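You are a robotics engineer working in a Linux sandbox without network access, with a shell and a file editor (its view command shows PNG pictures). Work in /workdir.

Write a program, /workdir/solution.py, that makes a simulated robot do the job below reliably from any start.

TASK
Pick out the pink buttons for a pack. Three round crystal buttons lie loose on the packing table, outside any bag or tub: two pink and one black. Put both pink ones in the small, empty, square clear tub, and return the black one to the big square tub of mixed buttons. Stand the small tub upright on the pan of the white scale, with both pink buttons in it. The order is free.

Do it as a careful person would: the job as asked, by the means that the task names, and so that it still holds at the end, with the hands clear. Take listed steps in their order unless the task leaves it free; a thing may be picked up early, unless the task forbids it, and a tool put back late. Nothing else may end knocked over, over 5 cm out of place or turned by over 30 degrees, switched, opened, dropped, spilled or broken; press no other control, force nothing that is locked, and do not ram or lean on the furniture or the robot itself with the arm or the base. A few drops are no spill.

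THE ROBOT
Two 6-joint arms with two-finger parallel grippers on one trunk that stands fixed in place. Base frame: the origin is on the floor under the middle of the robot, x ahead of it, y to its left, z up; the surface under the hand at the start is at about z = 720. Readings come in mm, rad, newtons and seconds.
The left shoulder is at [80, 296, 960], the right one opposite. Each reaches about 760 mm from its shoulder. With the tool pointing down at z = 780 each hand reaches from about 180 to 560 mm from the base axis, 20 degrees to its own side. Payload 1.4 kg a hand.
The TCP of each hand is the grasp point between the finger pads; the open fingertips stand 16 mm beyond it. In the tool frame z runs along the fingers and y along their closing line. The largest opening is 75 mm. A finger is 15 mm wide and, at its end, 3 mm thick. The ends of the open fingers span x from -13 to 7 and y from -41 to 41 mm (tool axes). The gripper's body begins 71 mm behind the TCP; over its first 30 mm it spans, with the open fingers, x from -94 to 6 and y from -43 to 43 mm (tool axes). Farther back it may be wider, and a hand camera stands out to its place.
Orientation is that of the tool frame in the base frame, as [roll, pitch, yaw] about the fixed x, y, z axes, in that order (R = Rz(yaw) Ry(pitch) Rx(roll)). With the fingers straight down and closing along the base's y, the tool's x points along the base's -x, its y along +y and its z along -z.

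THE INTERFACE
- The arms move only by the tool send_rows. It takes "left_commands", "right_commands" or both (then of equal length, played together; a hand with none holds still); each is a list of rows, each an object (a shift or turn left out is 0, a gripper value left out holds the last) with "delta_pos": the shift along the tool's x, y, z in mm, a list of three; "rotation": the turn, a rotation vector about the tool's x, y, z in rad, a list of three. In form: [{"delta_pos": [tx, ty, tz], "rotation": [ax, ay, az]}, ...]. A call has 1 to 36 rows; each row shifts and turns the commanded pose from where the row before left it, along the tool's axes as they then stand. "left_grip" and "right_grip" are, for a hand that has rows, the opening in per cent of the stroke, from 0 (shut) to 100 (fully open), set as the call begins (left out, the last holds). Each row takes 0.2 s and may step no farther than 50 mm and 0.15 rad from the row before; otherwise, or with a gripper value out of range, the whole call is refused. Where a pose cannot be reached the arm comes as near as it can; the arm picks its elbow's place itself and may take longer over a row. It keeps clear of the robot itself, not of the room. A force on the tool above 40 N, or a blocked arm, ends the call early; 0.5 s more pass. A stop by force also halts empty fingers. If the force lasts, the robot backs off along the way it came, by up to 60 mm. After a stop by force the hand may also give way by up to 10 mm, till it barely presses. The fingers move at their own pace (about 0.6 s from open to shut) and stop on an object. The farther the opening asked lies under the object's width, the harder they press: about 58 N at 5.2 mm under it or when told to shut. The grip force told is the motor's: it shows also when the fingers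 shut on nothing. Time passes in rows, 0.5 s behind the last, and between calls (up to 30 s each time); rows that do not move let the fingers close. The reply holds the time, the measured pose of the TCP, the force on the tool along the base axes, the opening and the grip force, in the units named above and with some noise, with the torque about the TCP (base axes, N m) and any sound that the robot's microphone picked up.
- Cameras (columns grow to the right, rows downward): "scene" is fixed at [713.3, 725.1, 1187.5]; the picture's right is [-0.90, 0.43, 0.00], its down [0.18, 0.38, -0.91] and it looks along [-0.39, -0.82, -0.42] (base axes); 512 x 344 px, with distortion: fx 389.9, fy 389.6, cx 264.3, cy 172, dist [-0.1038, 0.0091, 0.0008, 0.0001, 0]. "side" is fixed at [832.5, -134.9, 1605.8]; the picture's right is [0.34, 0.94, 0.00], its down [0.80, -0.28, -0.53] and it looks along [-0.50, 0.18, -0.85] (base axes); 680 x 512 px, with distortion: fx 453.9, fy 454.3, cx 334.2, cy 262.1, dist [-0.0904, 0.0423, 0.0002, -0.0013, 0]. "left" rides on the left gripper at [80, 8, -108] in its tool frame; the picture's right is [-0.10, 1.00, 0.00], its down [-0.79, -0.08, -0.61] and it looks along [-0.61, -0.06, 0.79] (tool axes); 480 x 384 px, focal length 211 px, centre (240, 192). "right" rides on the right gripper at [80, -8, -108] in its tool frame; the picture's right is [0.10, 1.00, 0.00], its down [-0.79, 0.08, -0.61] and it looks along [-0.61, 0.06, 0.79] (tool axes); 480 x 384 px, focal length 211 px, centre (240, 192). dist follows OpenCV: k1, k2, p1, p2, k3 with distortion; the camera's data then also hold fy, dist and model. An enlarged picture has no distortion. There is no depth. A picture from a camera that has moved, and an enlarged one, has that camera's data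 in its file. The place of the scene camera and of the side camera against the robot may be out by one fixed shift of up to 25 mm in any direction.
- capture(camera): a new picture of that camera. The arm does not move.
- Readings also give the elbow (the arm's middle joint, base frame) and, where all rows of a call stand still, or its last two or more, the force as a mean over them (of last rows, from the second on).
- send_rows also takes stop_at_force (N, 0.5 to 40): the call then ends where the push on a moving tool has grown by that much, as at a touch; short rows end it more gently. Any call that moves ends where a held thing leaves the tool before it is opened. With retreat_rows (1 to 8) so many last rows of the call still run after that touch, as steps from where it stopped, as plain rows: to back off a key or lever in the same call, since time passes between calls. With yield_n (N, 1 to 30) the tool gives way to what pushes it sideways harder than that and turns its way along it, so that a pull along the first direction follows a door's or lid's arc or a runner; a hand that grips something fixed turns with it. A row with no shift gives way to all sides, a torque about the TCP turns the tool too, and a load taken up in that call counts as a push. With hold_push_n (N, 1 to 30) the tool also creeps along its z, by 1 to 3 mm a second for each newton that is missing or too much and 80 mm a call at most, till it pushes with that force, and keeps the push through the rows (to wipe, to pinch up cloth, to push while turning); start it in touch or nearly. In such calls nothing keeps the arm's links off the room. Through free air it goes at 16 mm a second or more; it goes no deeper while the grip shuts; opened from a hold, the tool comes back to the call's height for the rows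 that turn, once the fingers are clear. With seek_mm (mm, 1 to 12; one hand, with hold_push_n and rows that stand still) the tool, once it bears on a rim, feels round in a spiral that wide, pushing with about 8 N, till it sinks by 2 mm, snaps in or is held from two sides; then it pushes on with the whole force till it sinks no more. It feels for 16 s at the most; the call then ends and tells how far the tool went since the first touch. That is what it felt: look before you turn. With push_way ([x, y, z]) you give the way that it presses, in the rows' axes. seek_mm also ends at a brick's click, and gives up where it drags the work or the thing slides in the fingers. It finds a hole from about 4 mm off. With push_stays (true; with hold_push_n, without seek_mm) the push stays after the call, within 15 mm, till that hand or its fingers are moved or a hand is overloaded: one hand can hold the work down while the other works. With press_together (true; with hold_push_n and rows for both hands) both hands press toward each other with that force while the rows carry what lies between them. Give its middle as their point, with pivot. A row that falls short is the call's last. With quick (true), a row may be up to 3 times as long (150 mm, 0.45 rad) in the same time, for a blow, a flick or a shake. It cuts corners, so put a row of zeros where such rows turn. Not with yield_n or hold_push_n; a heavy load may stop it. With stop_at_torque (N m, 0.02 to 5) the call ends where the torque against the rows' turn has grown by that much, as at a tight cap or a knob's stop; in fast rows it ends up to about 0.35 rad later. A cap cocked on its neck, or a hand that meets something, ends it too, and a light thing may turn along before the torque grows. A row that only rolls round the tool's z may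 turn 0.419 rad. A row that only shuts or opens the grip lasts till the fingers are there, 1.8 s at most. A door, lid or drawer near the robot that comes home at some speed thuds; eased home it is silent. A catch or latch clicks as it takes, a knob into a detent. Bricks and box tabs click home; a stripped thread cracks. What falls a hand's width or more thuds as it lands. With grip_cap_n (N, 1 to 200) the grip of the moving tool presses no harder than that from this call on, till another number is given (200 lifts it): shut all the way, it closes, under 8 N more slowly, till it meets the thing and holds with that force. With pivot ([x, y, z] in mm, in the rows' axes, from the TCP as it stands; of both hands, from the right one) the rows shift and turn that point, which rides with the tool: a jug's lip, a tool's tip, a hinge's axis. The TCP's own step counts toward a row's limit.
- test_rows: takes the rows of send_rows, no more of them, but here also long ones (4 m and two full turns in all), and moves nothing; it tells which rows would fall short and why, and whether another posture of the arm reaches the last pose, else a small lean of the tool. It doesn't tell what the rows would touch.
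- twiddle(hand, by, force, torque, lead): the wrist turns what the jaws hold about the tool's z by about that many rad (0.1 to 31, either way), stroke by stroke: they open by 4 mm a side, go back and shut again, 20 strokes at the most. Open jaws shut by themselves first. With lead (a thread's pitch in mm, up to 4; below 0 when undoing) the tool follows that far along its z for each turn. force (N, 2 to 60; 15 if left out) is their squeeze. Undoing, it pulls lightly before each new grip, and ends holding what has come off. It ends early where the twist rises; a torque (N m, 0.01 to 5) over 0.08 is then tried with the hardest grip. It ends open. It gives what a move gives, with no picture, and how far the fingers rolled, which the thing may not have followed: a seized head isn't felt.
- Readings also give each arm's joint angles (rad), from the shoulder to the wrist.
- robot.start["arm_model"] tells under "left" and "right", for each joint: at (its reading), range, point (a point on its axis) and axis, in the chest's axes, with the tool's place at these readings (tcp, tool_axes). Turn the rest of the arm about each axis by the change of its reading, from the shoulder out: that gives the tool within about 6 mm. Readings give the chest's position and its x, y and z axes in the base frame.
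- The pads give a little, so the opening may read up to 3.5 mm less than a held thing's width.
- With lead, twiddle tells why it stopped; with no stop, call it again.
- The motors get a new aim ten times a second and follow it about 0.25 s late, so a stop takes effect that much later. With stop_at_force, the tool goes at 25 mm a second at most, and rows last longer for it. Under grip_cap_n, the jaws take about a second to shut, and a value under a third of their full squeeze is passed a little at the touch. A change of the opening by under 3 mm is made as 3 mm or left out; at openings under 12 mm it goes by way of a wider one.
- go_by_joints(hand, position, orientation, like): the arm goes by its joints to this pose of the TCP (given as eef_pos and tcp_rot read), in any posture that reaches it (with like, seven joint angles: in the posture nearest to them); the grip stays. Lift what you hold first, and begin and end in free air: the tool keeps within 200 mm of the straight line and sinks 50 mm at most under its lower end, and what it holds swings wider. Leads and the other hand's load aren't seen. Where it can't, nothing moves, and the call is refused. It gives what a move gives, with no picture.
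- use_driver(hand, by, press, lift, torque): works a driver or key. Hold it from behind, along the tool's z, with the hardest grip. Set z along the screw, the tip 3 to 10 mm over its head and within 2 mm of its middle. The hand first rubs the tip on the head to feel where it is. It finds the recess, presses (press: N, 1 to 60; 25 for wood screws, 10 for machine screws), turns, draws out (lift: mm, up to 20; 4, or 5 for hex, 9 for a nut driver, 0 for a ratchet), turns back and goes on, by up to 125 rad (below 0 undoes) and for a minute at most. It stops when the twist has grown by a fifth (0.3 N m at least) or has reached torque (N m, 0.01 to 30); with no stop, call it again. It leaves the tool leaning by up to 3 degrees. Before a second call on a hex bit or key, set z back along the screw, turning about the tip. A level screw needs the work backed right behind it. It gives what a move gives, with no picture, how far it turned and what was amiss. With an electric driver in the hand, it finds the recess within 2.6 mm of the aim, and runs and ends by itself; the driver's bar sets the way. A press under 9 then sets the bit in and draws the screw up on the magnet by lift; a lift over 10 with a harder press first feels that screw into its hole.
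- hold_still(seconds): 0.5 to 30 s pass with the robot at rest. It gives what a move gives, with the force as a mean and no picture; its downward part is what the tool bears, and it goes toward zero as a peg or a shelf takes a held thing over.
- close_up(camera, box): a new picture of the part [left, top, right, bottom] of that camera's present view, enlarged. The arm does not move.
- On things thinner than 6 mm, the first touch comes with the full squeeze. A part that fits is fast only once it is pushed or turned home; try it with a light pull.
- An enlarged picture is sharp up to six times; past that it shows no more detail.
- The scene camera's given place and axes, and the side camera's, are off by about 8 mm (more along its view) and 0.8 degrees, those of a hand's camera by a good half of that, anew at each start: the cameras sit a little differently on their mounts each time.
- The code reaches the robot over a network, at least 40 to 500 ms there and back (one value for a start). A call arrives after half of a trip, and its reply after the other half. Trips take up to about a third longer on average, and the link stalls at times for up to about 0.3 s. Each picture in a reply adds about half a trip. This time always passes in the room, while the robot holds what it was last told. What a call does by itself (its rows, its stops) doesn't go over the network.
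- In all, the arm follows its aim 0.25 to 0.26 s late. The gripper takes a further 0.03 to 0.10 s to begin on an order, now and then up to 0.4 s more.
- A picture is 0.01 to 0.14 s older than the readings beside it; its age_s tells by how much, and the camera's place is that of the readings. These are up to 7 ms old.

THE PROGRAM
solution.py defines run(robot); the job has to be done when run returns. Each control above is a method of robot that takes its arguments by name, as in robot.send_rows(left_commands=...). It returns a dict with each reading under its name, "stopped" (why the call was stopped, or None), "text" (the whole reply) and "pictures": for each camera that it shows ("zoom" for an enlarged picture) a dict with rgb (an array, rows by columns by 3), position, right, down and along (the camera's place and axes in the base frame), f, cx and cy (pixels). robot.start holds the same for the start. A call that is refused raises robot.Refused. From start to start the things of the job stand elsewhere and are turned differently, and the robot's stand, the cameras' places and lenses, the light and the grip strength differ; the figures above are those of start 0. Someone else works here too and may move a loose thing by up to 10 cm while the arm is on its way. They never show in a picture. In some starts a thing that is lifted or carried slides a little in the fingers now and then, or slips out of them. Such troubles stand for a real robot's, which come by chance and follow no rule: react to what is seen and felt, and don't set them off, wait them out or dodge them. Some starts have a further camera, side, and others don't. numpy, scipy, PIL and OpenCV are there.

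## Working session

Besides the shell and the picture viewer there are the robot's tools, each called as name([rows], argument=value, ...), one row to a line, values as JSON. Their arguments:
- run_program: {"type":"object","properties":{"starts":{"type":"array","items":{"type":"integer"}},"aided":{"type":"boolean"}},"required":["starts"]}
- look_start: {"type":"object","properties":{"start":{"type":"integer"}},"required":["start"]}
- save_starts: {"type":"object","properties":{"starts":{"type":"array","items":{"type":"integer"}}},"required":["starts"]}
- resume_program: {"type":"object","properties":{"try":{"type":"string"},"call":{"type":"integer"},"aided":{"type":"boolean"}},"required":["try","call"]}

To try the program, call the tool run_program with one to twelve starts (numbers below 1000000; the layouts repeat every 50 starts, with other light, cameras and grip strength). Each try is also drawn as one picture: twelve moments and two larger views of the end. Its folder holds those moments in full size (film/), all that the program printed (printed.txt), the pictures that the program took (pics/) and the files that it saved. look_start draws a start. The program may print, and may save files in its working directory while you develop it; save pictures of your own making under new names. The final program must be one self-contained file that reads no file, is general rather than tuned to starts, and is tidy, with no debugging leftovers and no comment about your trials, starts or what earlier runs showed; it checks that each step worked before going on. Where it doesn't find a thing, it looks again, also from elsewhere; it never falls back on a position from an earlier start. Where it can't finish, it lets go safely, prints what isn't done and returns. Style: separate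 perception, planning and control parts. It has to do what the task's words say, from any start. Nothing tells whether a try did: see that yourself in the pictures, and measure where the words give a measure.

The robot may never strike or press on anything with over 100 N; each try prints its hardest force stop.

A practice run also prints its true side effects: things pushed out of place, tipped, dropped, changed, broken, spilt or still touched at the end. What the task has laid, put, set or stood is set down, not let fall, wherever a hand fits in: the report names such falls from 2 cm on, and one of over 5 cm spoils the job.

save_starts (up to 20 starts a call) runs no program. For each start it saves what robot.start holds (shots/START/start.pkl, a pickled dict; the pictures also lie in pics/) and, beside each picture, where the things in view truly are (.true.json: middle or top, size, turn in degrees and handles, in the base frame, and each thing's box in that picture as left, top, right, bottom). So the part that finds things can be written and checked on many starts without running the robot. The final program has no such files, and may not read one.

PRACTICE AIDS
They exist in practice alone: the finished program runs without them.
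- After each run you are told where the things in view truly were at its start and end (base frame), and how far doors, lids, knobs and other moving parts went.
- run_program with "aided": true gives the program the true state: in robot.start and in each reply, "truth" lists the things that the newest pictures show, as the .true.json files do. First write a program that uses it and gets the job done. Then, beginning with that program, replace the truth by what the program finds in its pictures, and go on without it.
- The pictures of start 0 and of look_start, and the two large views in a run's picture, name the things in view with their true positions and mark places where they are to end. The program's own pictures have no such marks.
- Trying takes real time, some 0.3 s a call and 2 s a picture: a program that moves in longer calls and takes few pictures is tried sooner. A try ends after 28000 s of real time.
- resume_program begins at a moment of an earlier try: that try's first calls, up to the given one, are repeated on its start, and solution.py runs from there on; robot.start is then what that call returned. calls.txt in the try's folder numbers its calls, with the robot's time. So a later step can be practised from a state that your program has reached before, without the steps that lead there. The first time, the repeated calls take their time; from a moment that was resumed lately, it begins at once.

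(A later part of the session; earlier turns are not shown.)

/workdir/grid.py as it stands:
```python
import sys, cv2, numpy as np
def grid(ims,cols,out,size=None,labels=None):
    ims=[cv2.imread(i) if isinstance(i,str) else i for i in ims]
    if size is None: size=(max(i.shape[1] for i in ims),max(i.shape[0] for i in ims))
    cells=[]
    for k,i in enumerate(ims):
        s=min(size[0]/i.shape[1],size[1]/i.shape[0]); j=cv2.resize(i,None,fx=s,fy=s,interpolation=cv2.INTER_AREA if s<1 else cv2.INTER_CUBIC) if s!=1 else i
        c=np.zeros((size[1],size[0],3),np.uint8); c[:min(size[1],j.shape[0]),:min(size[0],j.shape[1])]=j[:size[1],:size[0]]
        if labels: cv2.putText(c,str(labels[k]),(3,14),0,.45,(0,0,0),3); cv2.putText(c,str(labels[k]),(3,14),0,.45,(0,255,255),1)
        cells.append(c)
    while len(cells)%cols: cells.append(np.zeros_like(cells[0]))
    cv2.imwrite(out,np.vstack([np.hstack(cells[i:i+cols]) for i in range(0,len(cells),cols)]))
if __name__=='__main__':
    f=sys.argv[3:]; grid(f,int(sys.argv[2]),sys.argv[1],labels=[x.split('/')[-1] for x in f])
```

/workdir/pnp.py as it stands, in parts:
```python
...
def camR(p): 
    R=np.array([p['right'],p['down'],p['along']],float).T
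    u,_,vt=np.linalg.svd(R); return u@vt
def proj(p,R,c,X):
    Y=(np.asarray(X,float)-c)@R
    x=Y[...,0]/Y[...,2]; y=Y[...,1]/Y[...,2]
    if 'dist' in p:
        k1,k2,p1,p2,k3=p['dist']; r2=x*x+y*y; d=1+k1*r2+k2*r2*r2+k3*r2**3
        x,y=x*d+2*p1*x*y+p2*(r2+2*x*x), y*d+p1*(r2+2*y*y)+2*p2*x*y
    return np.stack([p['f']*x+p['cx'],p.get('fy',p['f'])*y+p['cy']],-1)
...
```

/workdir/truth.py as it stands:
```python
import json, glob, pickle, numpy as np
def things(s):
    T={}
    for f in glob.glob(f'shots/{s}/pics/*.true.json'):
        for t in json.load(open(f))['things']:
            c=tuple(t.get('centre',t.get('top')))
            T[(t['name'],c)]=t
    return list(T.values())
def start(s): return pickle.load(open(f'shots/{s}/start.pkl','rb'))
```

run_program(starts=[0,3,6], aided=true)

```text
start 0: the program ran to its end; ended at 116 s after 153 calls; force stops 0; side effects: none; picture: runs/004_start0/film.png
truly, at the start (base frame, mm): crystal button middle [464.0, 252.0, 723.0], turned -145.0 degrees; small tub middle [290.0, 104.0, 745.0], turned -99.0 degrees; crystal button middle [312.0, -59.0, 723.0], turned -150.0 degrees; button scale pan top [578.0, -180.0, 738.0], turned -90.0 degrees; crystal button middle [608.0, 242.0, 723.0], turned 158.0 degrees; square tub middle [545.0, 80.0, 754.0], turned 7.0 degrees; button scale tare button middle [474.0, -235.0, 739.0], slid to -0.0 (shut 0.0, open 2.0); lilac crystal button middle [653.0, 287.0, 723.0], turned -6.0 degrees; button scale middle [560.0, -180.0, 729.0], turned -90.0 degrees; lilac crystal button middle [664.0, 261.0, 723.0], turned 26.0 degrees; lilac crystal button middle [666.0, 280.0, 723.0], turned 4.0 degrees; lilac crystal button middle [584.0, 474.0, 729.0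], turned 42.0 degrees; lilac crystal button middle [575.0, 484.0, 728.0], turned 84.0 degrees; lilac crystal button middle [667.0, 296.0, 723.0], turned -76.0 degrees; lilac crystal button middle [678.0, 268.0, 723.0], turned 86.0 degrees; lilac crystal button middle [574.0, 499.0, 728.0], turned 55.0 degrees
truly, at the end (base frame, mm): crystal button middle [464.0, 252.0, 723.0], turned -145.0 degrees; small tub middle [290.0, 104.0, 745.0], turned -99.0 degrees; crystal button middle [312.0, -59.0, 723.0], turned -150.0 degrees; button scale pan top [578.0, -180.0, 738.0], turned -90.0 degrees; crystal button middle [608.0, 242.0, 723.0], turned 158.0 degrees; square tub middle [545.0, 80.0, 754.0], turned 7.0 degrees; button scale tare button middle [474.0, -235.0, 739.0], slid to -0.0 (shut 0.0, open 2.0); button scale middle [560.0, -180.0, 729.0], turned -90.0 degrees; lilac crystal button middle [575.0, 484.0, 728.0], turned 84.0 degrees; lilac crystal button middle [574.0, 499.0, 728.0], turned 55.0 degrees; lilac crystal button middle [584.0, 474.0, 729.0], turned 42.0 degrees; lilac crystal button middle [589.0, 487.0, 729.0], turned -66.0 degrees; crystal button middle [573.0, 534.0, 727.0], turned -24.0 degrees; lilac crystal button middle [588.0, 500.0, 730.0], turned 84.0 degrees; crystal button middle [574.0, 549.0, 727.0], turned -37.0 degrees; narrow zip bag of seven lilac buttons middle [604.0, 488.0, 735.0], its own corners [[557.0, 511.0, 730.0], [560.0, 459.0, 729.0], [653.0, 464.0, 738.0], [649.0, 517.0, 739.0]], 100% lying open
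truly, parts that move: button scale tare button slides from 0 (shut) to 2 (open) mm: -0 at the start, -0 to -0 on the way, -0 at the end
50. 850.] err [10.8 56.5 51.3] [ -4.16 -16.6   24.17] F [-1.7, -0.9, 2.0] None [0.014, 0.555, 0.0, 1.658, 0.038, 1.717, 0.222]
left cmd [ 400.  400. 1000.] err [-63.8 -34.5 -33.8] [ -4.64 -16.1   24.34] F [5.9, -0.1, 2.6] None [-0.164, -0.098, 0.0, 1.97, 0.988, 1.506, -0.773]
left cmd [350. 300. 850.] err [ 22.1 -47.4 -24.8] [ -4.77 -16.42  23.92] F [-2.8, 1.8, 1.3] None [0.171, 0.127, 0.0, 2.384, 0.162, 1.58, -0.115]
left cmd [330. 250. 950.] err [ 12.7 -47.3 -35.2] [ -3.78 -15.35  23.77] F [-2.4, 2.0, -1.8] None [0.274, 0.016, 0.0, 2.065, 0.794, 1.635, 0.684]
left cmd [ 300.  450. 1000.] err [-73.8 -80.1 -65.2] [ -3.62 -16.19  24.38] F [2.3, 0.4, 0.5] None [-0.513, -0.426, 0.0, 2.328, 0.988, 1.429, -0.066]
right cmd [ 330. -250.  950.] err [-1.7  0.9 -0.8] [0.09 0.06 0.03] F [-5.0, -1.3, -2.6] None [0.161, 0.176, 0.0, 1.756, 1.211, 1.569, 0.161]
right cmd [ 450. -200.  950.] err [ 1.2 -1.6  6.5] [ 0.26 -0.63 -0.2 ] F [-6.2, -1.2, -2.2] None [0.22, 0.719, 0.0, 0.937, 1.473, 1.567, 0.223]
right cmd [ 450. -200.  950.] err [-2.3 -1.2  1.1] [  4.8  -17.22 -26.54] F [-5.7, -1.8, -1.6] None [0.23, 0.771, 0.0, 0.88, 1.531, 1.569, 0.175]
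right cmd [ 450. -100.  950.] err [ 38.  -12.5   8.7] [  4.37 -16.31 -25.41] F [-2.5, -1.1, -1.3] None [0.421, 0.723, 0.0, 0.915, 1.232, 1.679, 0.33]
right cmd [350. -50. 950.] err [75.3 29.3 -2.7] [  5.5  -17.45 -25.93] F [-7.2, -7.4, -3.2] None [0.695, 0.689, 0.0, 1.019, 1.173, 1.752, 0.255]
right cmd [ 300.    0. 1000.] err [105.5  16.4 -29.1] [  4.66 -22.06 -13.44] F [5.3, 3.8, 3.7] None [0.735, 0.902, 0.0, 0.536, 1.531, 1.705, 0.613]
right cmd [400.  50. 950.] err [  8.1 -32.5  16.9] [  6.83 -11.36 -52.42] F [2.0, 0.8, 0.6] None [0.735, 0.908, 0.0, 0.543, 1.513, 1.707, 0.595]
right cmd [ 450. -200.  880.] err [-192.1   26.2  -24.5] [  5.92 -11.04 -52.08] F [1.1, 1.9, -0.5] None [0.627, -0.014, 0.0, 2.344, 0.637, 1.688, 0.133]
right cmd [ 450. -150.  880.] err [-150.9    8.3  -12.4] [  6.29 -11.51 -51.82] F [-0.6, -0.8, -0.6] None [0.489, -0.049, 0.0, 2.349, 0.639, 1.665, 1.737]
right cmd [ 550. -100.  900.] err [-159.2  -89.3    8.9] [  6.71 -10.76 -51.92] F [-0.7, 0.6, 0.9] None [0.471, 0.003, 0.0, 2.196, 0.44, 2.086, 0.934]
right cmd [ 350. -200.  850.] err [-142.1  106.4  -30.7] [  6.73 -11.35 -51.9 ] F [-0.1, -1.0, 1.3] None [1.018, 0.03, 0.0, 2.477, 0.438, 1.913, 1.201]
right cmd [ 330. -250.  950.] err [-123.5  157.3 -126.8] [  1.79 -22.77 -15.22] F [2.3, 0.6, -1.6] None [1.025, 0.009, 0.0, 2.48, 0.456, 1.918, 1.258]

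start 3: the program ran to its end; ended at 102 s after 153 calls; force stops 0; side effects: none; picture: runs/004_start3/film.png
truly, at the start (base frame, mm): crystal button middle [502.0, 237.0, 723.0], turned -130.0 degrees; small tub middle [263.0, 38.0, 745.0], turned 163.0 degrees; crystal button middle [263.0, -75.0, 723.0], turned -127.0 degrees; button scale pan top [528.0, -230.0, 738.0], turned -90.0 degrees; crystal button middle [419.0, 118.0, 723.0], turned 38.0 degrees; square tub middle [591.0, -6.0, 754.0], turned 16.0 degrees; button scale tare button middle [424.0, -285.0, 739.0], slid to -0.0 (shut 0.0, open 2.0); button scale middle [510.0, -230.0, 729.0], turned -90.0 degrees; narrow zip bag of eight lilac buttons middle [550.0, 492.0, 734.0], its own corners [[597.0, 468.0, 728.0], [594.0, 521.0, 729.0], [502.0, 516.0, 738.0], [505.0, 463.0, 737.0]], 100% lying open; oblong tub middle [552.0, 493.0, 745.0], turned -87.0 degrees; narrow zip bag of seven lilac buttons middle [554.0, 438.0, 735.0], its own corners [[507.0, 461.0, 730.0], [510.0, 409.0, 729.0], [603.0, 414.0, 738.0], [599.0, 467.0, 739.0]], 100% lying open; narrow zip bag of blue buttons middle [553.0, 493.0, 727.0], its own corners [[505.0, 516.0, 729.0], [508.0, 464.0, 729.0], [601.0, 469.0, 726.0], [598.0, 522.0, 726.0]], 100% lying open; narrow zip bag of lilac buttons and one teal middle [552.0, 548.0, 734.0], its own corners [[505.0, 571.0, 729.0], [508.0, 519.0, 730.0], [600.0, 524.0, 737.0], [597.0, 577.0, 737.0]], 100% lying open; narrow zip bag of lilac buttons and one blue middle [558.0, 438.0, 727.0], its own corners [[606.0, 414.0, 729.0], [603.0, 467.0, 729.0], [510.0, 462.0, 726.0], [513.0, 409.0, 725.0]], 100% lying open; narrow zip bag of blue and lilac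 buttons middle [551.0, 547.0, 727.0], its own corners [[599.0, 523.0, 730.0], [596.0, 576.0, 728.0], [503.0, 571.0, 726.0], [506.0, 518.0, 726.0]], 100% lying open; hanging shirt middle [416.0, 805.0, 1187.0], its own corners [[118.0, 817.0, 918.0], [713.0, 791.0, 876.0], [613.0, 805.0, 1479.0], [214.0, 805.0, 1482.0]], 12% lying open
truly, at the end (base frame, mm): crystal button middle [502.0, 237.0, 723.0], turned -130.0 degrees; small tub middle [263.0, 38.0, 745.0], turned 163.0 degrees; crystal button middle [263.0, -75.0, 723.0], turned -127.0 degrees; button scale pan top [528.0, -230.0, 738.0], turned -90.0 degrees; crystal button middle [419.0, 118.0, 723.0], turned 38.0 degrees; square tub middle [591.0, -6.0, 754.0], turned 16.0 degrees; button scale tare button middle [424.0, -285.0, 739.0], slid to -0.0 (shut 0.0, open 2.0); button scale middle [510.0, -230.0, 729.0], turned -90.0 degrees; narrow zip bag of seven lilac buttons middle [554.0, 438.0, 735.0], its own corners [[507.0, 461.0, 730.0], [510.0, 409.0, 729.0], [603.0, 414.0, 738.0], [599.0, 467.0, 739.0]], 100% lying open; narrow zip bag of lilac buttons and one blue middle [558.0, 438.0, 727.0], its own corners [[606.0, 414.0, 729.0], [603.0, 467.0, 729.0], [510.0, 462.0, 726.0], [513.0, 409.0, 725.0]], 100% lying open; narrow zip bag of eight lilac buttons middle [550.0, 492.0, 734.0], its own corners [[597.0, 468.0, 728.0], [594.0, 521.0, 729.0], [502.0, 516.0, 738.0], [505.0, 463.0, 737.0]], 100% lying open; oblong tub middle [552.0, 493.0, 745.0], turned -87.0 degrees; narrow zip bag of blue buttons middle [553.0, 493.0, 727.0], its own corners [[505.0, 516.0, 729.0], [508.0, 464.0, 729.0], [601.0, 469.0, 726.0], [598.0, 522.0, 726.0]], 100% lying open; narrow zip bag of lilac buttons and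 one teal middle [552.0, 548.0, 734.0], its own corners [[505.0, 571.0, 729.0], [508.0, 519.0, 730.0], [600.0, 524.0, 737.0], [597.0, 577.0, 737.0]], 100% lying open; narrow zip bag of blue and lilac buttons middle [551.0, 547.0, 727.0], its own corners [[599.0, 523.0, 730.0], [596.0, 576.0, 728.0], [503.0, 571.0, 726.0], [506.0, 518.0, 726.0]], 100% lying open
truly, parts that move: button scale tare button slides from 0 (shut) to 2 (open) mm: -0 at the start, -0 to -0 on the way, -0 at the end
. 250. 850.] err [10.6 58.3 48.4] [ -4.41 -16.62  23.93] F [-2.8, -0.9, 0.1] None [0.009, 0.559, 0.0, 1.667, 0.026, 1.707, 0.218]
left cmd [ 400.  400. 1000.] err [-63.7 -31.9 -35.4] [ -4.38 -16.12  23.56] F [3.6, -0.8, 1.7] None [-0.169, -0.098, 0.0, 1.976, 0.981, 1.506, -0.792]
left cmd [350. 300. 850.] err [ 20.7 -47.3 -24.5] [ -4.83 -16.07  23.47] F [0.4, 0.7, 3.6] None [0.171, 0.124, 0.0, 2.384, 0.171, 1.576, -0.12]
left cmd [330. 250. 950.] err [ 10.9 -47.  -34.4] [ -4.   -15.4   23.74] F [0.9, 1.5, -1.6] None [0.272, 0.007, 0.0, 2.07, 0.796, 1.632, 0.681]
left cmd [ 300.  450. 1000.] err [-73.3 -77.4 -64.5] [ -3.98 -16.22  23.77] F [0.6, -2.1, 0.3] None [-0.529, -0.415, 0.0, 2.32, 0.99, 1.419, -0.091]
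right cmd [ 330. -250.  950.] err [-1.2 -0.2 -1. ] [ 0.32 -0.4   0.32] F [-1.2, -0.6, -1.4] None [0.155, 0.168, 0.0, 1.765, 1.201, 1.566, 0.15]
right cmd [ 450. -200.  950.] err [ 1.1 -0.8  2.1] [ 0.49 -0.74  0.32] F [-10.5, -2.6, -2.9] None [0.222, 0.714, 0.0, 0.965, 1.45, 1.566, 0.216]
right cmd [ 450. -200.  950.] err [ 6.6  0.2 -0.5] [  5.74 -19.04 -26.03] F [-1.0, 0.5, -0.7] None [0.23, 0.777, 0.0, 0.871, 1.501, 1.571, 0.166]
right cmd [ 450. -100.  950.] err [ 39.4 -10.5   6.4] [  4.57 -16.24 -25.1 ] F [10.1, 4.4, 2.2] None [0.422, 0.73, 0.0, 0.909, 1.229, 1.676, 0.326]
right cmd [350. -50. 950.] err [ 74.3  28.6 -12.2] [  4.44 -16.52 -25.81] F [6.0, 5.1, 1.9] None [0.693, 0.709, 0.0, 1.021, 1.175, 1.751, 0.253]
right cmd [ 300.    0. 1000.] err [102.8  19.  -29.8] [  5.24 -22.05 -14.1 ] F [-3.7, -4.5, -2.6] None [0.74, 0.878, 0.0, 0.583, 1.501, 1.7, 0.628]
right cmd [400.  50. 950.] err [ 12.6 -23.7  23. ] [  9.58 -11.85 -53.39] F [3.5, 3.4, 1.0] None [0.738, 0.911, 0.0, 0.511, 1.496, 1.698, 0.614]
right cmd [ 450. -200.  880.] err [-198.1   31.3  -19.8] [  6.05 -10.61 -53.07] F [4.1, 3.7, 0.0] None [0.649, -0.03, 0.0, 2.335, 0.665, 1.686, 0.173]
right cmd [ 450. -150.  880.] err [-160.3    9.   -10.9] [  6.26 -10.47 -52.58] F [2.5, 0.8, -0.1] None [0.503, -0.075, 0.0, 2.367, 0.661, 1.656, 1.765]
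right cmd [ 550. -100.  900.] err [-168.6  -89.2    8.4] [  6.54 -10.09 -52.95] F [1.1, 1.1, 0.7] None [0.483, -0.016, 0.0, 2.21, 0.471, 2.091, 0.969]
right cmd [ 350. -200.  850.] err [-146.   108.2  -27.4] [  7.12 -11.28 -53.39] F [-1.9, -1.8, 1.2] None [1.035, 0.016, 0.0, 2.475, 0.461, 1.918, 1.246]
right cmd [ 330. -250.  950.] err [-127.7  158.6 -128.1] [  1.47 -22.2  -13.91] F [-0.7, -3.9, 0.2] None [1.037, 0.019, 0.0, 2.475, 0.463, 1.915, 1.251]

start 6: the program ran to its end; ended at 155 s after 153 calls; force stops 0; side effects: none; picture: runs/004_start6/film.png
truly, at the start (base frame, mm): crystal button middle [552.0, 314.0, 723.0], turned 34.0 degrees; small tub middle [347.0, 8.0, 745.0], turned 88.0 degrees; crystal button middle [251.0, -211.0, 723.0], turned 104.0 degrees; button scale pan top [528.0, -230.0, 738.0], turned -90.0 degrees; crystal button middle [416.0, 241.0, 723.0], turned 95.0 degrees; square tub middle [586.0, 35.0, 754.0], turned -49.0 degrees; button scale tare button middle [424.0, -285.0, 739.0], slid to -0.0 (shut 0.0, open 2.0); lilac crystal button middle [603.0, 237.0, 723.0], turned -6.0 degrees; lilac crystal button middle [614.0, 211.0, 723.0], turned 26.0 degrees; lilac crystal button middle [616.0, 230.0, 723.0], turned 4.0 degrees; button scale middle [510.0, -230.0, 729.0], turned -90.0 degrees; lilac crystal button middle [617.0, 246.0, 723.0], turned -76.0 degrees; lilac crystal button middle [628.0, 218.0, 723.0], turned 86.0 degrees; small zip bag middle [634.0, 237.0, 724.0], its own corners [[582.0, 246.0, 725.0], [606.0, 192.0, 725.0], [687.0, 227.0, 722.0], [662.0, 282.0, 721.0]], 100% lying open; lilac crystal button middle [636.0, 237.0, 723.0], turned -86.0 degrees; lilac crystal button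 middle [631.0, 251.0, 723.0], turned -36.0 degrees
truly, at the end (base frame, mm): crystal button middle [552.0, 314.0, 723.0], turned 34.0 degrees; small tub middle [347.0, 8.0, 745.0], turned 88.0 degrees; crystal button middle [251.0, -211.0, 723.0], turned 104.0 degrees; button scale pan top [528.0, -230.0, 738.0], turned -90.0 degrees; crystal button middle [416.0, 241.0, 723.0], turned 95.0 degrees; square tub middle [586.0, 35.0, 754.0], turned -49.0 degrees; button scale tare button middle [424.0, -285.0, 739.0], slid to -0.0 (shut 0.0, open 2.0); button scale middle [510.0, -230.0, 729.0], turned -90.0 degrees; narrow zip bag of seven lilac buttons middle [554.0, 438.0, 735.0], its own corners [[507.0, 461.0, 730.0], [510.0, 409.0, 729.0], [603.0, 414.0, 738.0], [599.0, 467.0, 739.0]], 100% lying open; narrow zip bag of lilac buttons and one blue middle [558.0, 438.0, 727.0], its own corners [[606.0, 414.0, 729.0], [603.0, 467.0, 729.0], [510.0, 462.0, 726.0], [513.0, 409.0, 725.0]], 100% lying open; narrow zip bag of eight lilac buttons middle [550.0, 492.0, 734.0], its own corners [[597.0, 468.0, 728.0], [594.0, 521.0, 729.0], [502.0, 516.0, 738.0], [505.0, 463.0, 737.0]], 100% lying open; oblong tub middle [552.0, 492.0, 745.0], turned -87.0 degrees; narrow zip bag of blue buttons middle [553.0, 492.0, 727.0], its own corners [[505.0, 516.0, 729.0], [508.0, 463.0, 729.0], [601.0, 469.0, 726.0], [598.0, 521.0, 726.0]], 100% lying open; narrow zip bag of lilac buttons and one teal middle [552.0, 547.0, 734.0], its own corners [[505.0, 571.0, 729.0], [508.0, 519.0, 730.0], [601.0, 524.0, 737.0], [597.0, 577.0, 737.0]], 100% lying open; narrow zip bag of blue and lilac buttons middle [551.0, 547.0, 727.0], its own corners [[599.0, 523.0, 730.0], [596.0, 576.0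, 728.0], [503.0, 571.0, 726.0], [506.0, 518.0, 726.0]], 100% lying open; lilac crystal button middle [580.0, 494.0, 728.0], turned 67.0 degrees
truly, parts that move: button scale tare button slides from 0 (shut) to 2 (open) mm: -0 at the start, -0 to -0 on the way, -0 at the end
0. 250. 850.] err [10.  58.6 49.2] [ -4.44 -16.19  24.5 ] F [-5.6, -0.7, 0.5] None [0.009, 0.557, 0.0, 1.66, 0.04, 1.712, 0.229]
left cmd [ 400.  400. 1000.] err [-64.2 -34.6 -34.4] [ -4.56 -16.22  24.08] F [-0.4, -2.4, -0.2] None [-0.162, -0.103, 0.0, 1.977, 0.981, 1.506, -0.777]
left cmd [350. 300. 850.] err [ 24.9 -47.4 -22.3] [ -4.64 -16.49  23.86] F [-2.9, 0.4, 2.5] None [0.171, 0.129, 0.0, 2.37, 0.175, 1.583, -0.115]
left cmd [330. 250. 950.] err [ 13.5 -48.1 -35.7] [ -4.06 -15.44  24.13] F [0.6, 1.2, -2.3] None [0.276, 0.019, 0.0, 2.063, 0.791, 1.634, 0.691]
left cmd [ 300.  450. 1000.] err [-74.8 -77.4 -66.1] [ -3.93 -16.37  24.26] F [3.3, -0.2, 2.2] None [-0.532, -0.424, 0.0, 2.33, 0.984, 1.419, -0.087]
right cmd [ 330. -250.  950.] err [-0.6  0.3 -0.4] [ 0.38 -0.29  0.32] F [-4.2, -1.7, -0.8] None [0.157, 0.175, 0.0, 1.756, 1.206, 1.566, 0.152]
right cmd [ 450. -200.  950.] err [-1.6 -1.5  4.8] [ 0.38 -0.17  0.21] F [-10.6, -2.9, -3.9] None [0.222, 0.712, 0.0, 0.958, 1.466, 1.564, 0.218]
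right cmd [ 450. -200.  950.] err [-2.7 -1.9  1.6] [  5.21 -17.39 -25.84] F [-6.3, -0.9, -1.6] None [0.229, 0.759, 0.0, 0.895, 1.52, 1.566, 0.161]
right cmd [ 450. -100.  950.] err [38.9 -9.4  6.1] [  4.39 -16.06 -25.12] F [-2.1, -1.4, -0.6] None [0.424, 0.733, 0.0, 0.906, 1.232, 1.676, 0.328]
right cmd [350. -50. 950.] err [75.1 29.  -6. ] [  5.09 -16.92 -25.52] F [-3.9, -2.8, -1.6] None [0.693, 0.7, 0.0, 1.012, 1.178, 1.749, 0.248]
right cmd [ 300.    0. 1000.] err [101.4  16.9 -27.4] [  4.61 -21.78 -13.95] F [1.7, 1.0, 2.0] None [0.74, 0.892, 0.0, 0.546, 1.534, 1.702, 0.627]
right cmd [400.  50. 950.] err [  2.3 -32.5  22.3] [  6.75 -10.85 -53.09] F [0.3, 1.2, 0.9] None [0.74, 0.895, 0.0, 0.545, 1.531, 1.7, 0.613]
right cmd [ 450. -200.  880.] err [-197.6   32.6  -19. ] [  6.42 -10.71 -52.83] F [2.8, 5.6, -0.7] None [0.654, -0.033, 0.0, 2.335, 0.663, 1.686, 0.173]
right cmd [ 450. -150.  880.] err [-158.8    9.1  -10.5] [  6.47 -10.44 -52.59] F [0.4, 0.8, 0.8] None [0.497, -0.072, 0.0, 2.363, 0.66, 1.651, 1.759]
right cmd [ 550. -100.  900.] err [-169.4  -88.1    8. ] [  6.57 -10.21 -52.91] F [-2.8, -0.3, -1.1] None [0.489, -0.017, 0.0, 2.213, 0.469, 2.094, 0.972]
right cmd [ 350. -200.  850.] err [-147.1  109.1  -28.2] [  6.65 -11.24 -52.97] F [-2.0, -2.5, 1.3] None [1.04, 0.024, 0.0, 2.47, 0.464, 1.918, 1.243]
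right cmd [ 330. -250.  950.] err [-127.7  159.7 -128.3] [  1.25 -22.38 -13.5 ] F [0.7, -0.8, 0.5] None [1.044, 0.024, 0.0, 2.47, 0.466, 1.918, 1.25]
```

```bash
cd /workdir; grep -n "" runs/004_start0/printed.txt | head -22 | cut -c1-220; python3 - <<'E'
import pickle
from grid import grid
ims=[]
for s in (0,3):
    st,log=pickle.load(open(f'runs/004_start{s}/log.pkl','rb'))
    for l in log:
        if l[0]=='geo' and 'zoom' in l[2]['pictures']: ims.append(l[2]['pictures']['zoom']['rgb'][:,:,::-1])
grid(ims,4,'v/a.png',size=(480,360))
E
```

```text
1:right cmd [ 250. -420.  950.] err [-2.3  4.  -2.3] [-0.03  0.4  -0.49] F [-2.7, 2.5, -2.1] None [-0.463, -0.033, 0.0, 1.99, 1.192, 1.574, -0.454]
2:left cmd [400. 250. 850.] err [ 0.3 -0.2  1.4] [ 0.26 -0.11  0.21] F [-8.0, -0.2, 0.8] None [0.133, 0.531, 0.0, 1.67, 0.939, 1.576, 0.134]
3:left cmd [400. 250. 850.] err [-0.7 -1.1 -3.4] [ 0.17  0.61 -0.3 ] F [5.0, 0.2, -0.5] None [0.023, 0.384, 0.0, 1.911, 0.855, 1.574, 1.587]
4:left cmd [400. 250. 850.] err [ 0.8  1.7 -2.9] [0.17 0.73 0.44] F [3.0, -0.3, -0.4] None [0.234, 0.499, 0.0, 1.74, 0.915, 1.573, -0.806]
5:left cmd [400. 250. 850.] err [-0.5  0.1  0.4] [ 0.15 -0.23 -0.84] F [-6.0, 0.7, -0.1] None [0.133, 0.529, 0.0, 1.677, 0.932, 1.573, 0.119]
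6:left cmd [400. 250. 850.] err [-0.2  0.1  0.5] [ 0.15 -0.29 -0.84] F [0.5, -0.2, -0.4] None [0.131, 0.529, 0.0, 1.677, 0.932, 1.573, 0.119]
7:left cmd [330. 250. 950.] err [ 3.   0.6 -2.9] [ 0.09  0.11 -0.32] F [3.1, 0.0, 0.4] None [0.157, 0.194, 0.0, 1.744, 1.206, 1.573, 0.152]
8:left cmd [450. 250. 950.] err [-0.7 -1.3  2.8] [ 0.09 -0.23 -0.03] F [-10.5, 0.7, -3.7] None [0.119, 0.675, 0.0, 1.028, 1.436, 1.573, 0.119]
9:left cmd [450. 250. 950.] err [0.2 0.4 0.8] [ -4.45 -16.46  24.6 ] F [-9.4, 0.9, -1.2] None [0.126, 0.754, 0.0, 0.913, 1.529, 1.58, 0.037]
10:left cmd [500. 200. 900.] err [27.6 25.1 22.8] [ -4.64 -16.37  23.99] F [9.3, -2.7, 1.1] None [0.159, 1.031, 0.0, 0.492, 1.497, 1.588, 0.058]
11:left cmd [450. 100. 950.] err [56.5 12.5  8.6] [ -3.85 -14.71  23.87] F [-3.5, 0.8, -1.9] None [0.403, 0.894, 0.0, 0.607, 1.393, 1.662, 0.288]
12:left cmd [350.  50. 950.] err [ 90.1 -23.4  -6. ] [ -4.03 -15.53  24.5 ] F [5.2, -5.0, 1.5] None [0.663, 0.787, 0.0, 0.86, 1.267, 1.733, 0.202]
13:left cmd [ 300.  100. 1000.] err [ 65.2 -49.3 -25.6] [ -3.75 -16.16  23.58] F [7.4, -5.5, 3.8] None [0.635, 0.525, 0.0, 1.168, 1.347, 1.623, 0.696]
14:left cmd [450. 300. 880.] err [-1.5 -2.5 -5.2] [ -3.75 -15.86  24.45] F [4.4, -0.3, -0.4] None [0.103, 0.363, 0.0, 1.831, 0.667, 1.595, -0.866]
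15:left cmd [450. 300. 880.] err [ 0.7 -5.5 -7.3] [ -4.08 -15.51  23.4 ] F [4.4, -0.2, -1.4] None [-0.087, 0.379, 0.0, 1.817, 0.67, 1.532, 0.853]
16:left cmd [550. 250. 900.] err [-1.4 40.7 29.2] [ -4.99 -15.93  24.51] F [-6.8, 1.1, -1.0] None [0.028, 0.457, 0.0, 1.539, 0.543, 1.709, 0.443]
17:left cmd [600. 250. 850.] err [10.8 56.5 51.3] [ -4.16 -16.6   24.17] F [-1.7, -0.9, 2.0] None [0.014, 0.555, 0.0, 1.658, 0.038, 1.717, 0.222]
18:left cmd [ 400.  400. 1000.] err [-63.8 -34.5 -33.8] [ -4.64 -16.1   24.34] F [5.9, -0.1, 2.6] None [-0.164, -0.098, 0.0, 1.97, 0.988, 1.506, -0.773]
19:left cmd [350. 300. 850.] err [ 22.1 -47.4 -24.8] [ -4.77 -16.42  23.92] F [-2.8, 1.8, 1.3] None [0.171, 0.127, 0.0, 2.384, 0.162, 1.58, -0.115]
20:left cmd [330. 250. 950.] err [ 12.7 -47.3 -35.2] [ -3.78 -15.35  23.77] F [-2.4, 2.0, -1.8] None [0.274, 0.016, 0.0, 2.065, 0.794, 1.635, 0.684]
21:left cmd [ 300.  450. 1000.] err [-73.8 -80.1 -65.2] [ -3.62 -16.19  24.38] F [2.3, 0.4, 0.5] None [-0.513, -0.426, 0.0, 2.328, 0.988, 1.429, -0.066]
22:right cmd [ 330. -250.  950.] err [-1.7  0.9 -0.8] [0.09 0.06 0.03] F [-5.0, -1.3, -2.6] None [0.161, 0.176, 0.0, 1.756, 1.211, 1.569, 0.161]
```

View /workdir/v/a.png

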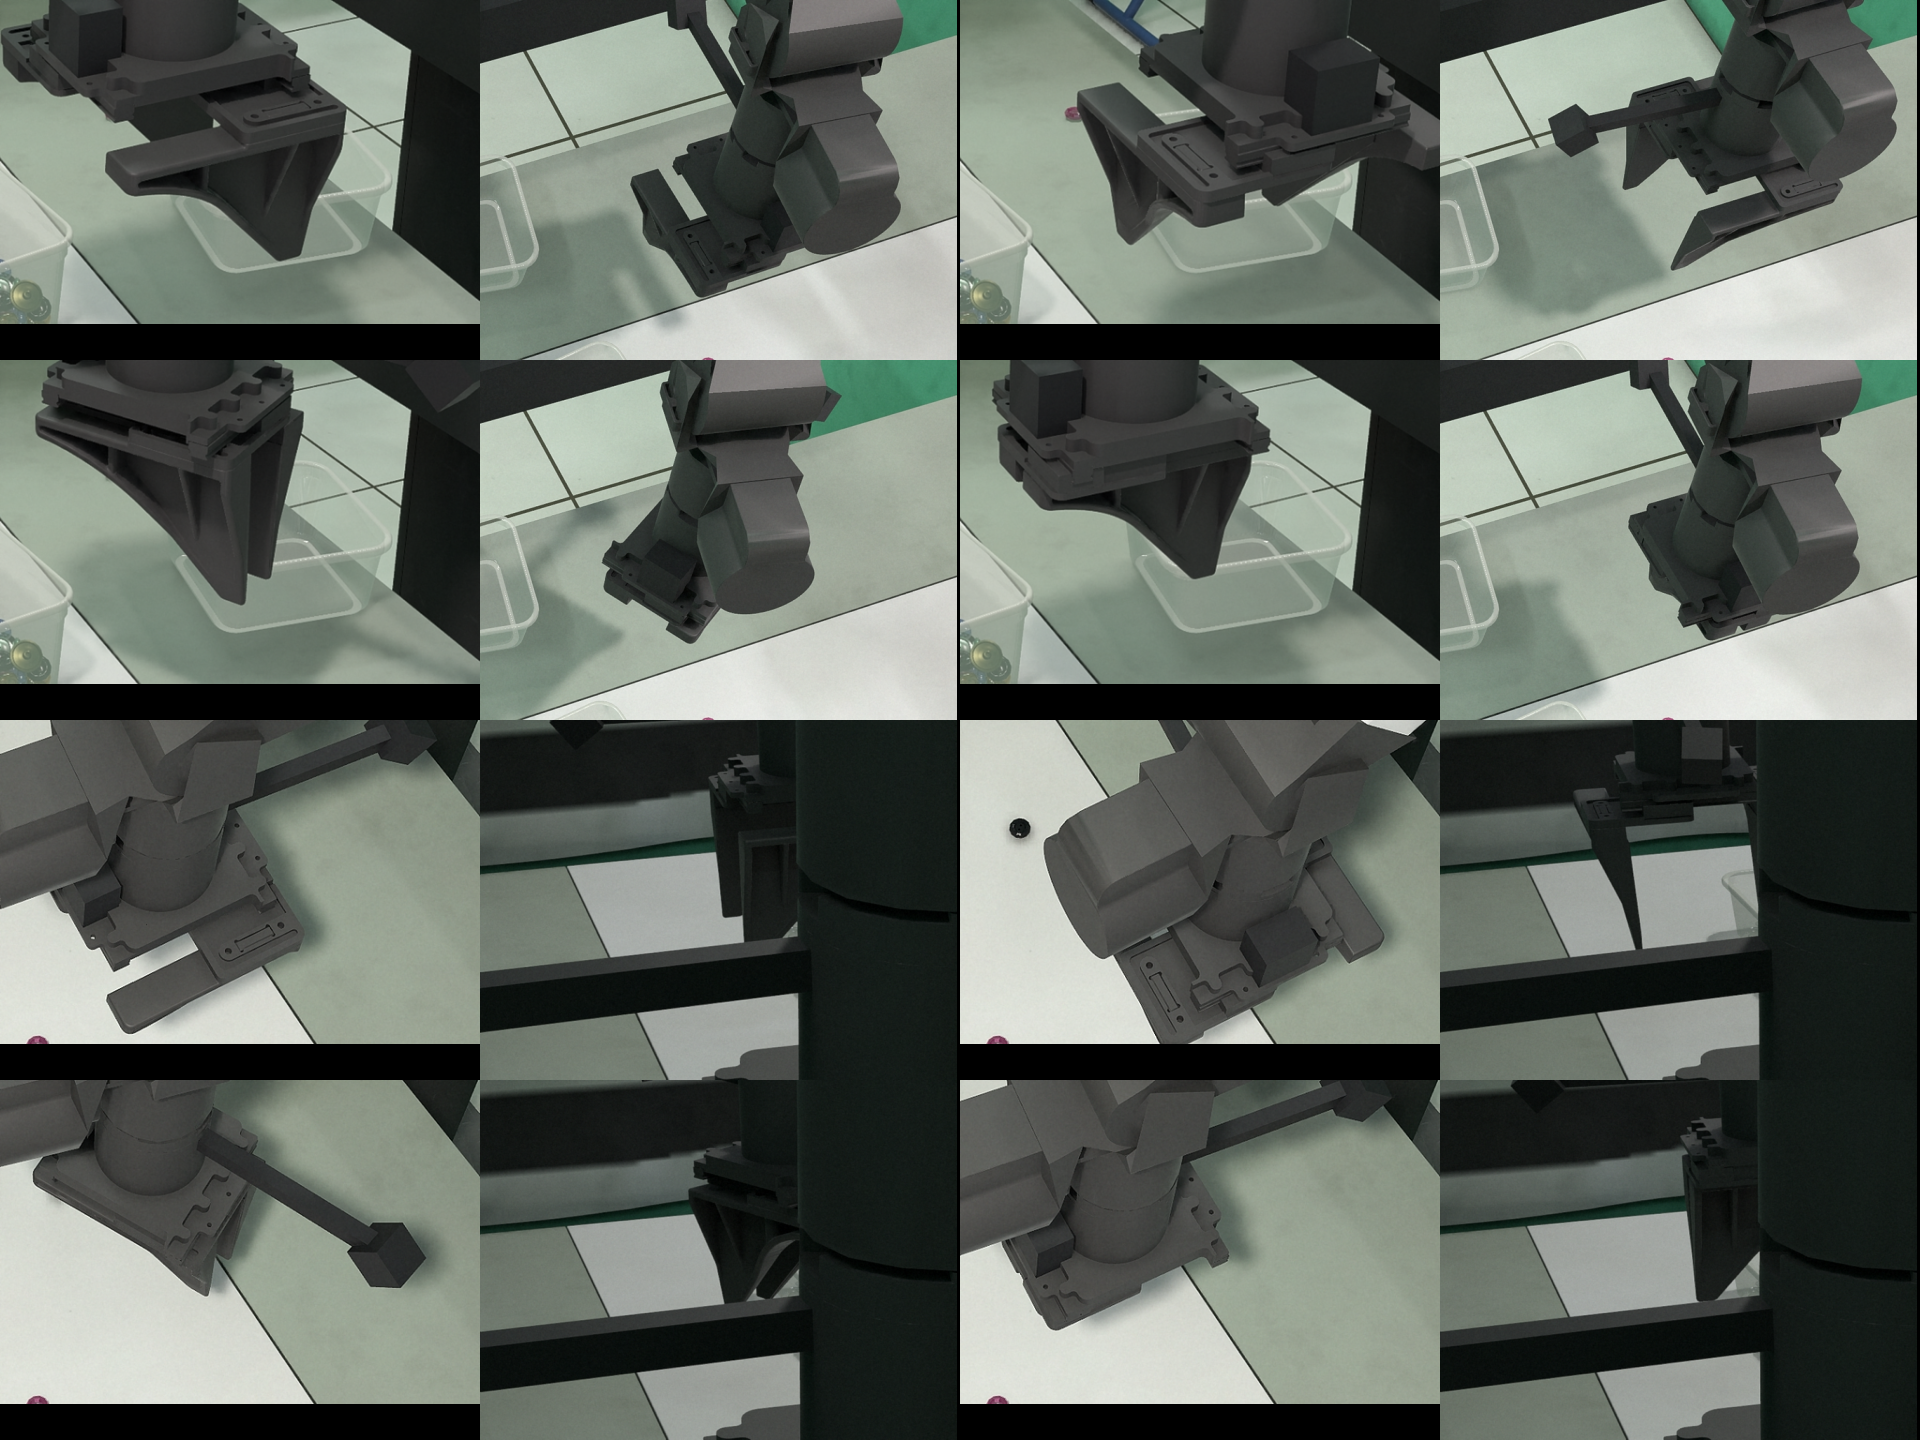

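```bash
cd /workdir; cat > cal1.py <<'E'
import pickle, numpy as np, cv2
from pnp import *
from truth import things
np.set_printoptions(precision=2,suppress=True,linewidth=200)
def blobs(rgb,k):
    im=rgb.astype(np.float32)+4; bg=cv2.medianBlur(rgb,k).astype(np.float32)+4
    ratio=im/bg
    m=(ratio[...,1]<0.68).astype(np.uint8)
    m=cv2.morphologyEx(m,cv2.MORPH_CLOSE,np.ones((3,3),np.uint8))
    out=[]
    for c in cv2.findContours(m,cv2.RETR_EXTERNAL,cv2.CHAIN_APPROX_NONE)[0]:
        h=cv2.convexHull(c); M=cv2.moments(h)
        if M['m00']<12: continue
        mm=np.zeros(m.shape,np.uint8); cv2.fillConvexPoly(mm,h,1)
        ring=cv2.dilate(mm,np.ones((9,9),np.uint8))-cv2.dilate(mm,np.ones((5,5),np.uint8))
        if (ratio[...,1][ring>0].std()>0.08) or bg[...,1][mm>0].mean()<60: continue
        out.append((M['m10']/M['m00']+.5,M['m01']/M['m00']+.5,M['m00'],np.median(ratio[mm>0],0)))
    return out
def collect(run,s):
    st,log=pickle.load(open(f'runs/{run}_start{s}/log.pkl','rb'))
    T=things(s); L=[np.array(t['centre'])*[1,1,0]+[0,0,722.7] for t in T if t['name']=='crystal button' and t['foot_top_z'][1]==725]
    L+=[np.array(t['centre'])*[1,1,0]+[0,0,740] for t in T if 'tare' in t['name']]
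    obs=[]
    for l in log:
        if l[0]=='geo': continue
        for rp in l[2][1:]+l[2][:1]:
            p=list(rp['pictures'].values())[0]; R=camR(p)
            B=blobs(p['rgb'],41 if p['f']>300 else 21)
            for i,X in enumerate(L):
                Y=(X-p['position'])@R
                if Y[2]<30: continue
                u=proj(p,R,p['position'],X); 
                d=np.linalg.norm(Y); area=np.pi*(7*p['f']/Y[2])**2*abs((X-p['position'])[2])/Y[2]
                c=[b for b in B if np.hypot(b[0]-u[0],b[1]-u[1])<.13*p['f']*d/Y[2] and .5*area<b[2]<(2.2 if i<3 else 3)*area]
                if len(c)==1: obs.append(dict(h=l[0],r=l[1],p={k:v for k,v in p.items() if k!='rgb'},X=X,u=np.array(c[0][:2]),i=i))
    return st,obs
if __name__=='__main__':
  for s in (0,3,6):
    st,obs=collect('004',s); pickle.dump((st['arm_model'],obs),open(f'obs{s}.pkl','wb')); print(s,len(obs))
E
python3 cal1.py; cat > cal2.py <<'E'
import pickle, numpy as np
from pnp import *
np.set_printoptions(precision=2,suppress=True,linewidth=200)
def fk(m,q):
    R=np.eye(3);t=np.zeros(3); ax=[];pt=[]
    for a,p,at,qq in zip(m['axis'],m['point'],m['at'],q):
        a=np.array(a,float);p=np.array(p,float)
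        if not a.any(): continue
        a=a/np.linalg.norm(a); ax.append(R@a); pt.append(R@p+t+[0,0,960])
        Q=Rot.from_rotvec(a*(qq-at)).as_matrix(); t=t+R@(p-Q@p); R=R@Q
    return R@m['tcp']+t+[0,0,960],R@np.array(m['tool_axes']).T,np.array(ax),np.array(pt)
for s in (0,3,6):
    M,obs=pickle.load(open(f'obs{s}.pkl','rb'))
    for h in('left','right'):
        O=[o for o in obs if o['h']==h]
        for o in O:
            o['P'],o['Q'],o['ax'],o['pt']=fk(M[h],o['r'][h+'_joint angles']); o['R']=camR(o['p'])
            o['T']=Rot.from_euler('xyz',o['r'][h+'_tcp_rot']).as_matrix()
        print(s,h,len(O),'fk err',np.abs([o['P']-o['r'][h+'_eef_pos'] for o in O]).max(0))
        def cam(o,v,model):
            R=o['R'];c=o['p']['position'].copy();T=o['T'];P=np.array(o['r'][h+'_eef_pos'])
            R=T@Rot.from_rotvec(v[:3]).as_matrix()@T.T@R; c=c+T@v[3:6]
            if model>=1:
                dq=v[6:12].copy()
                if model>=2:
                    com=P-o['T']@[44,0,120]
                    tau=np.cross(com-o['pt'],[0,0,-1]); tau=(tau*o['ax']).sum(1)/400
                    dq=dq+v[12:18]*tau
                for j in range(5,-1,-1):
                    Q=Rot.from_rotvec(o['ax'][j]*dq[j]).as_matrix(); R=Q@R; c=o['pt'][j]+Q@(c-o['pt'][j])
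            return R,c
        for model,n in((0,6),(1,12),(2,18)):
            def res(v):
                r=[]
                for o in O:
                    R,c=cam(o,v,model); r+=list((proj(o['p'],R,c,o['X'])-o['u'])*211/o['p']['f'])
                return np.r_[r,v[6:]*3]
            f=least_squares(res,np.zeros(n),loss='cauchy',f_scale=2,x_scale=([.01]*3+[3]*3+[.01]*12)[:n])
            e=np.abs(f.fun[:2*len(O)])
            print('  model',model,'med %.2f p90 %.2f'%(np.median(e),np.percentile(e,90)),np.degrees(f.x[:3]),f.x[3:6],np.degrees(f.x[6:]))
E
python3 cal2.py
```

```text
0 87
3 87
6 67
0 left 55 fk err [0.45 0.43 0.69]
  model 0 med 1.17 p90 3.69 [ 1.62 -0.65 -1.29] [ 1.66  4.81 -6.64] []
  model 1 med 0.48 p90 2.17 [-0.33 -1.    8.9 ] [ 0.8  21.36 -4.87] [-0.79  0.29 -0.4  -0.02 -1.91  8.99]
  model 2 med 0.43 p90 2.56 [ 0.02 -0.84  4.53] [ 1.37 13.49  1.29] [-0.65 -2.24  0.82 -0.1  -1.68  4.77  0.    1.13 -0.53  3.09  0.61  0.34]
0 right 32 fk err [0.63 0.44 0.41]
  model 0 med 1.11 p90 11.97 [-0.41  0.65 -0.39] [ -6.9   14.77 -23.98] []
  model 1 med 0.64 p90 8.90 [ 1.11 -0.88 12.28] [  8.59  39.67 -16.69] [  0.54   0.09   0.45  -2.33  -1.02 -12.51]
  model 2 med 0.48 p90 7.13 [ 2.23  1.8  20.45] [-11.64  58.8    7.52] [  0.3  -23.34  20.94  -8.97  -1.45 -21.45  -0.    11.84 -12.65  18.75  34.61  -0.07]
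3 left 39 fk err [0.28 0.53 0.37]
  model 0 med 0.86 p90 1.92 [ 0.61 -0.62  2.76] [-5.08 11.67  2.37] []
  model 1 med 0.35 p90 0.95 [ 0.18 -0.46 -0.39] [-1.73  6.43 -0.41] [ 0.41  0.48 -0.2  -0.63 -0.11 -3.02]
  model 2 med 0.28 p90 0.72 [ 0.26 -0.24  3.09] [-3.89 13.99  4.33] [ 0.43 -1.67  0.22 -0.79 -0.07  0.5   0.    0.99  0.5   3.23 -8.63 -0.04]
3 right 48 fk err [0.46 0.6  0.32]
  model 0 med 2.39 p90 9.51 [-2.06  1.44  1.72] [  2.38 -12.47   1.19] []
  model 1 med 0.73 p90 3.79 [  0.93   0.49 -80.46] [-113.38 -106.41  -17.78] [-2.01  3.57 -1.72  1.83 -2.74 80.33]
  model 2 med 0.50 p90 1.23 [  1.08   0.86 -90.69] [-133.01 -108.68   -6.56] [-1.97 -0.    4.52  0.8  -2.22 90.48 -0.    0.92 -7.3  19.08 -5.61 -1.23]
6 left 43 fk err [0.49 0.42 0.54]
  model 0 med 1.63 p90 5.26 [-1.79  0.47  3.01] [  2.36   2.21 -13.29] []
  model 1 med 0.77 p90 2.00 [-1.   -0.41 49.68] [-47.55  86.18 -11.77] [ 0.66  1.05 -0.47  0.97  1.46 47.4 ]
  model 2 med 0.37 p90 0.88 [-0.97 -0.66 17.31] [-7.11 31.74 -5.37] [  0.71   2.63  -4.22   1.95   1.4   15.21   0.    -1.18   3.72   1.52 -34.24  -0.73]
6 right 24 fk err [0.45 0.34 0.55]
  model 0 med 0.82 p90 3.41 [ 0.18 -2.    1.19] [0.56 8.65 3.46] []
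  model 1 med 0.28 p90 0.58 [ 0.64 -1.55  3.91] [ 4.26 14.27  6.25] [ 1.58 -0.05  0.45 -1.43  1.59 -0.99]
  model 2 med 0.17 p90 0.56 [ 0.44 -2.9   6.97] [12.08 20.91 -0.67] [ 2.15 12.15 -9.95  1.66  2.37 -3.1   0.   -6.98  6.63 -2.98 -7.15 -0.1 ]
```

```bash
cd /workdir; python3 - <<'E'
import pickle, cv2, numpy as np
from pnp import *
st,log=pickle.load(open(f'runs/004_start0/log.pkl','rb'))
G=[l for l in log if l[0]=='geo']
ims=[]
for k in (0,9,4,10):
    l=G[k]; p=l[2]['pictures']['zoom']; r=l[1]; P=np.array(r['left_eef_pos']); T=Rot.from_euler('xyz',r['left_tcp_rot']).as_matrix(); w=r['left_width']
    s=900/p['rgb'].shape[1]
    im=cv2.resize((255*(p['rgb'][:,:,::-1]/255.)**.6).astype(np.uint8),None,fx=s,fy=s,interpolation=cv2.INTER_CUBIC)
    def line(pts,col):
        u=proj(p,camR(p),p['position'],np.array(pts,float)@T.T+P)*s
        cv2.polylines(im,[u.astype(np.int32)],False,col,1,cv2.LINE_AA)
    y=w/2+3
    for x in range(-100,11,10): line([[x,y,16],[x,y,-74]],(0,255,255) if x else (0,0,255))
    for z in range(16,-75,-10): line([[-100,y,z],[10,y,z]],(0,255,255) if z!=16 else (0,0,255))
    line([[80,8,-108],[100,8,-108]],(255,0,255));line([[80,8,-108],[80,8,-128]],(255,0,255))
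    ims.append(im)
from grid import grid
grid(ims,2,'v/a.png')
E
```

```text
(no output)
```

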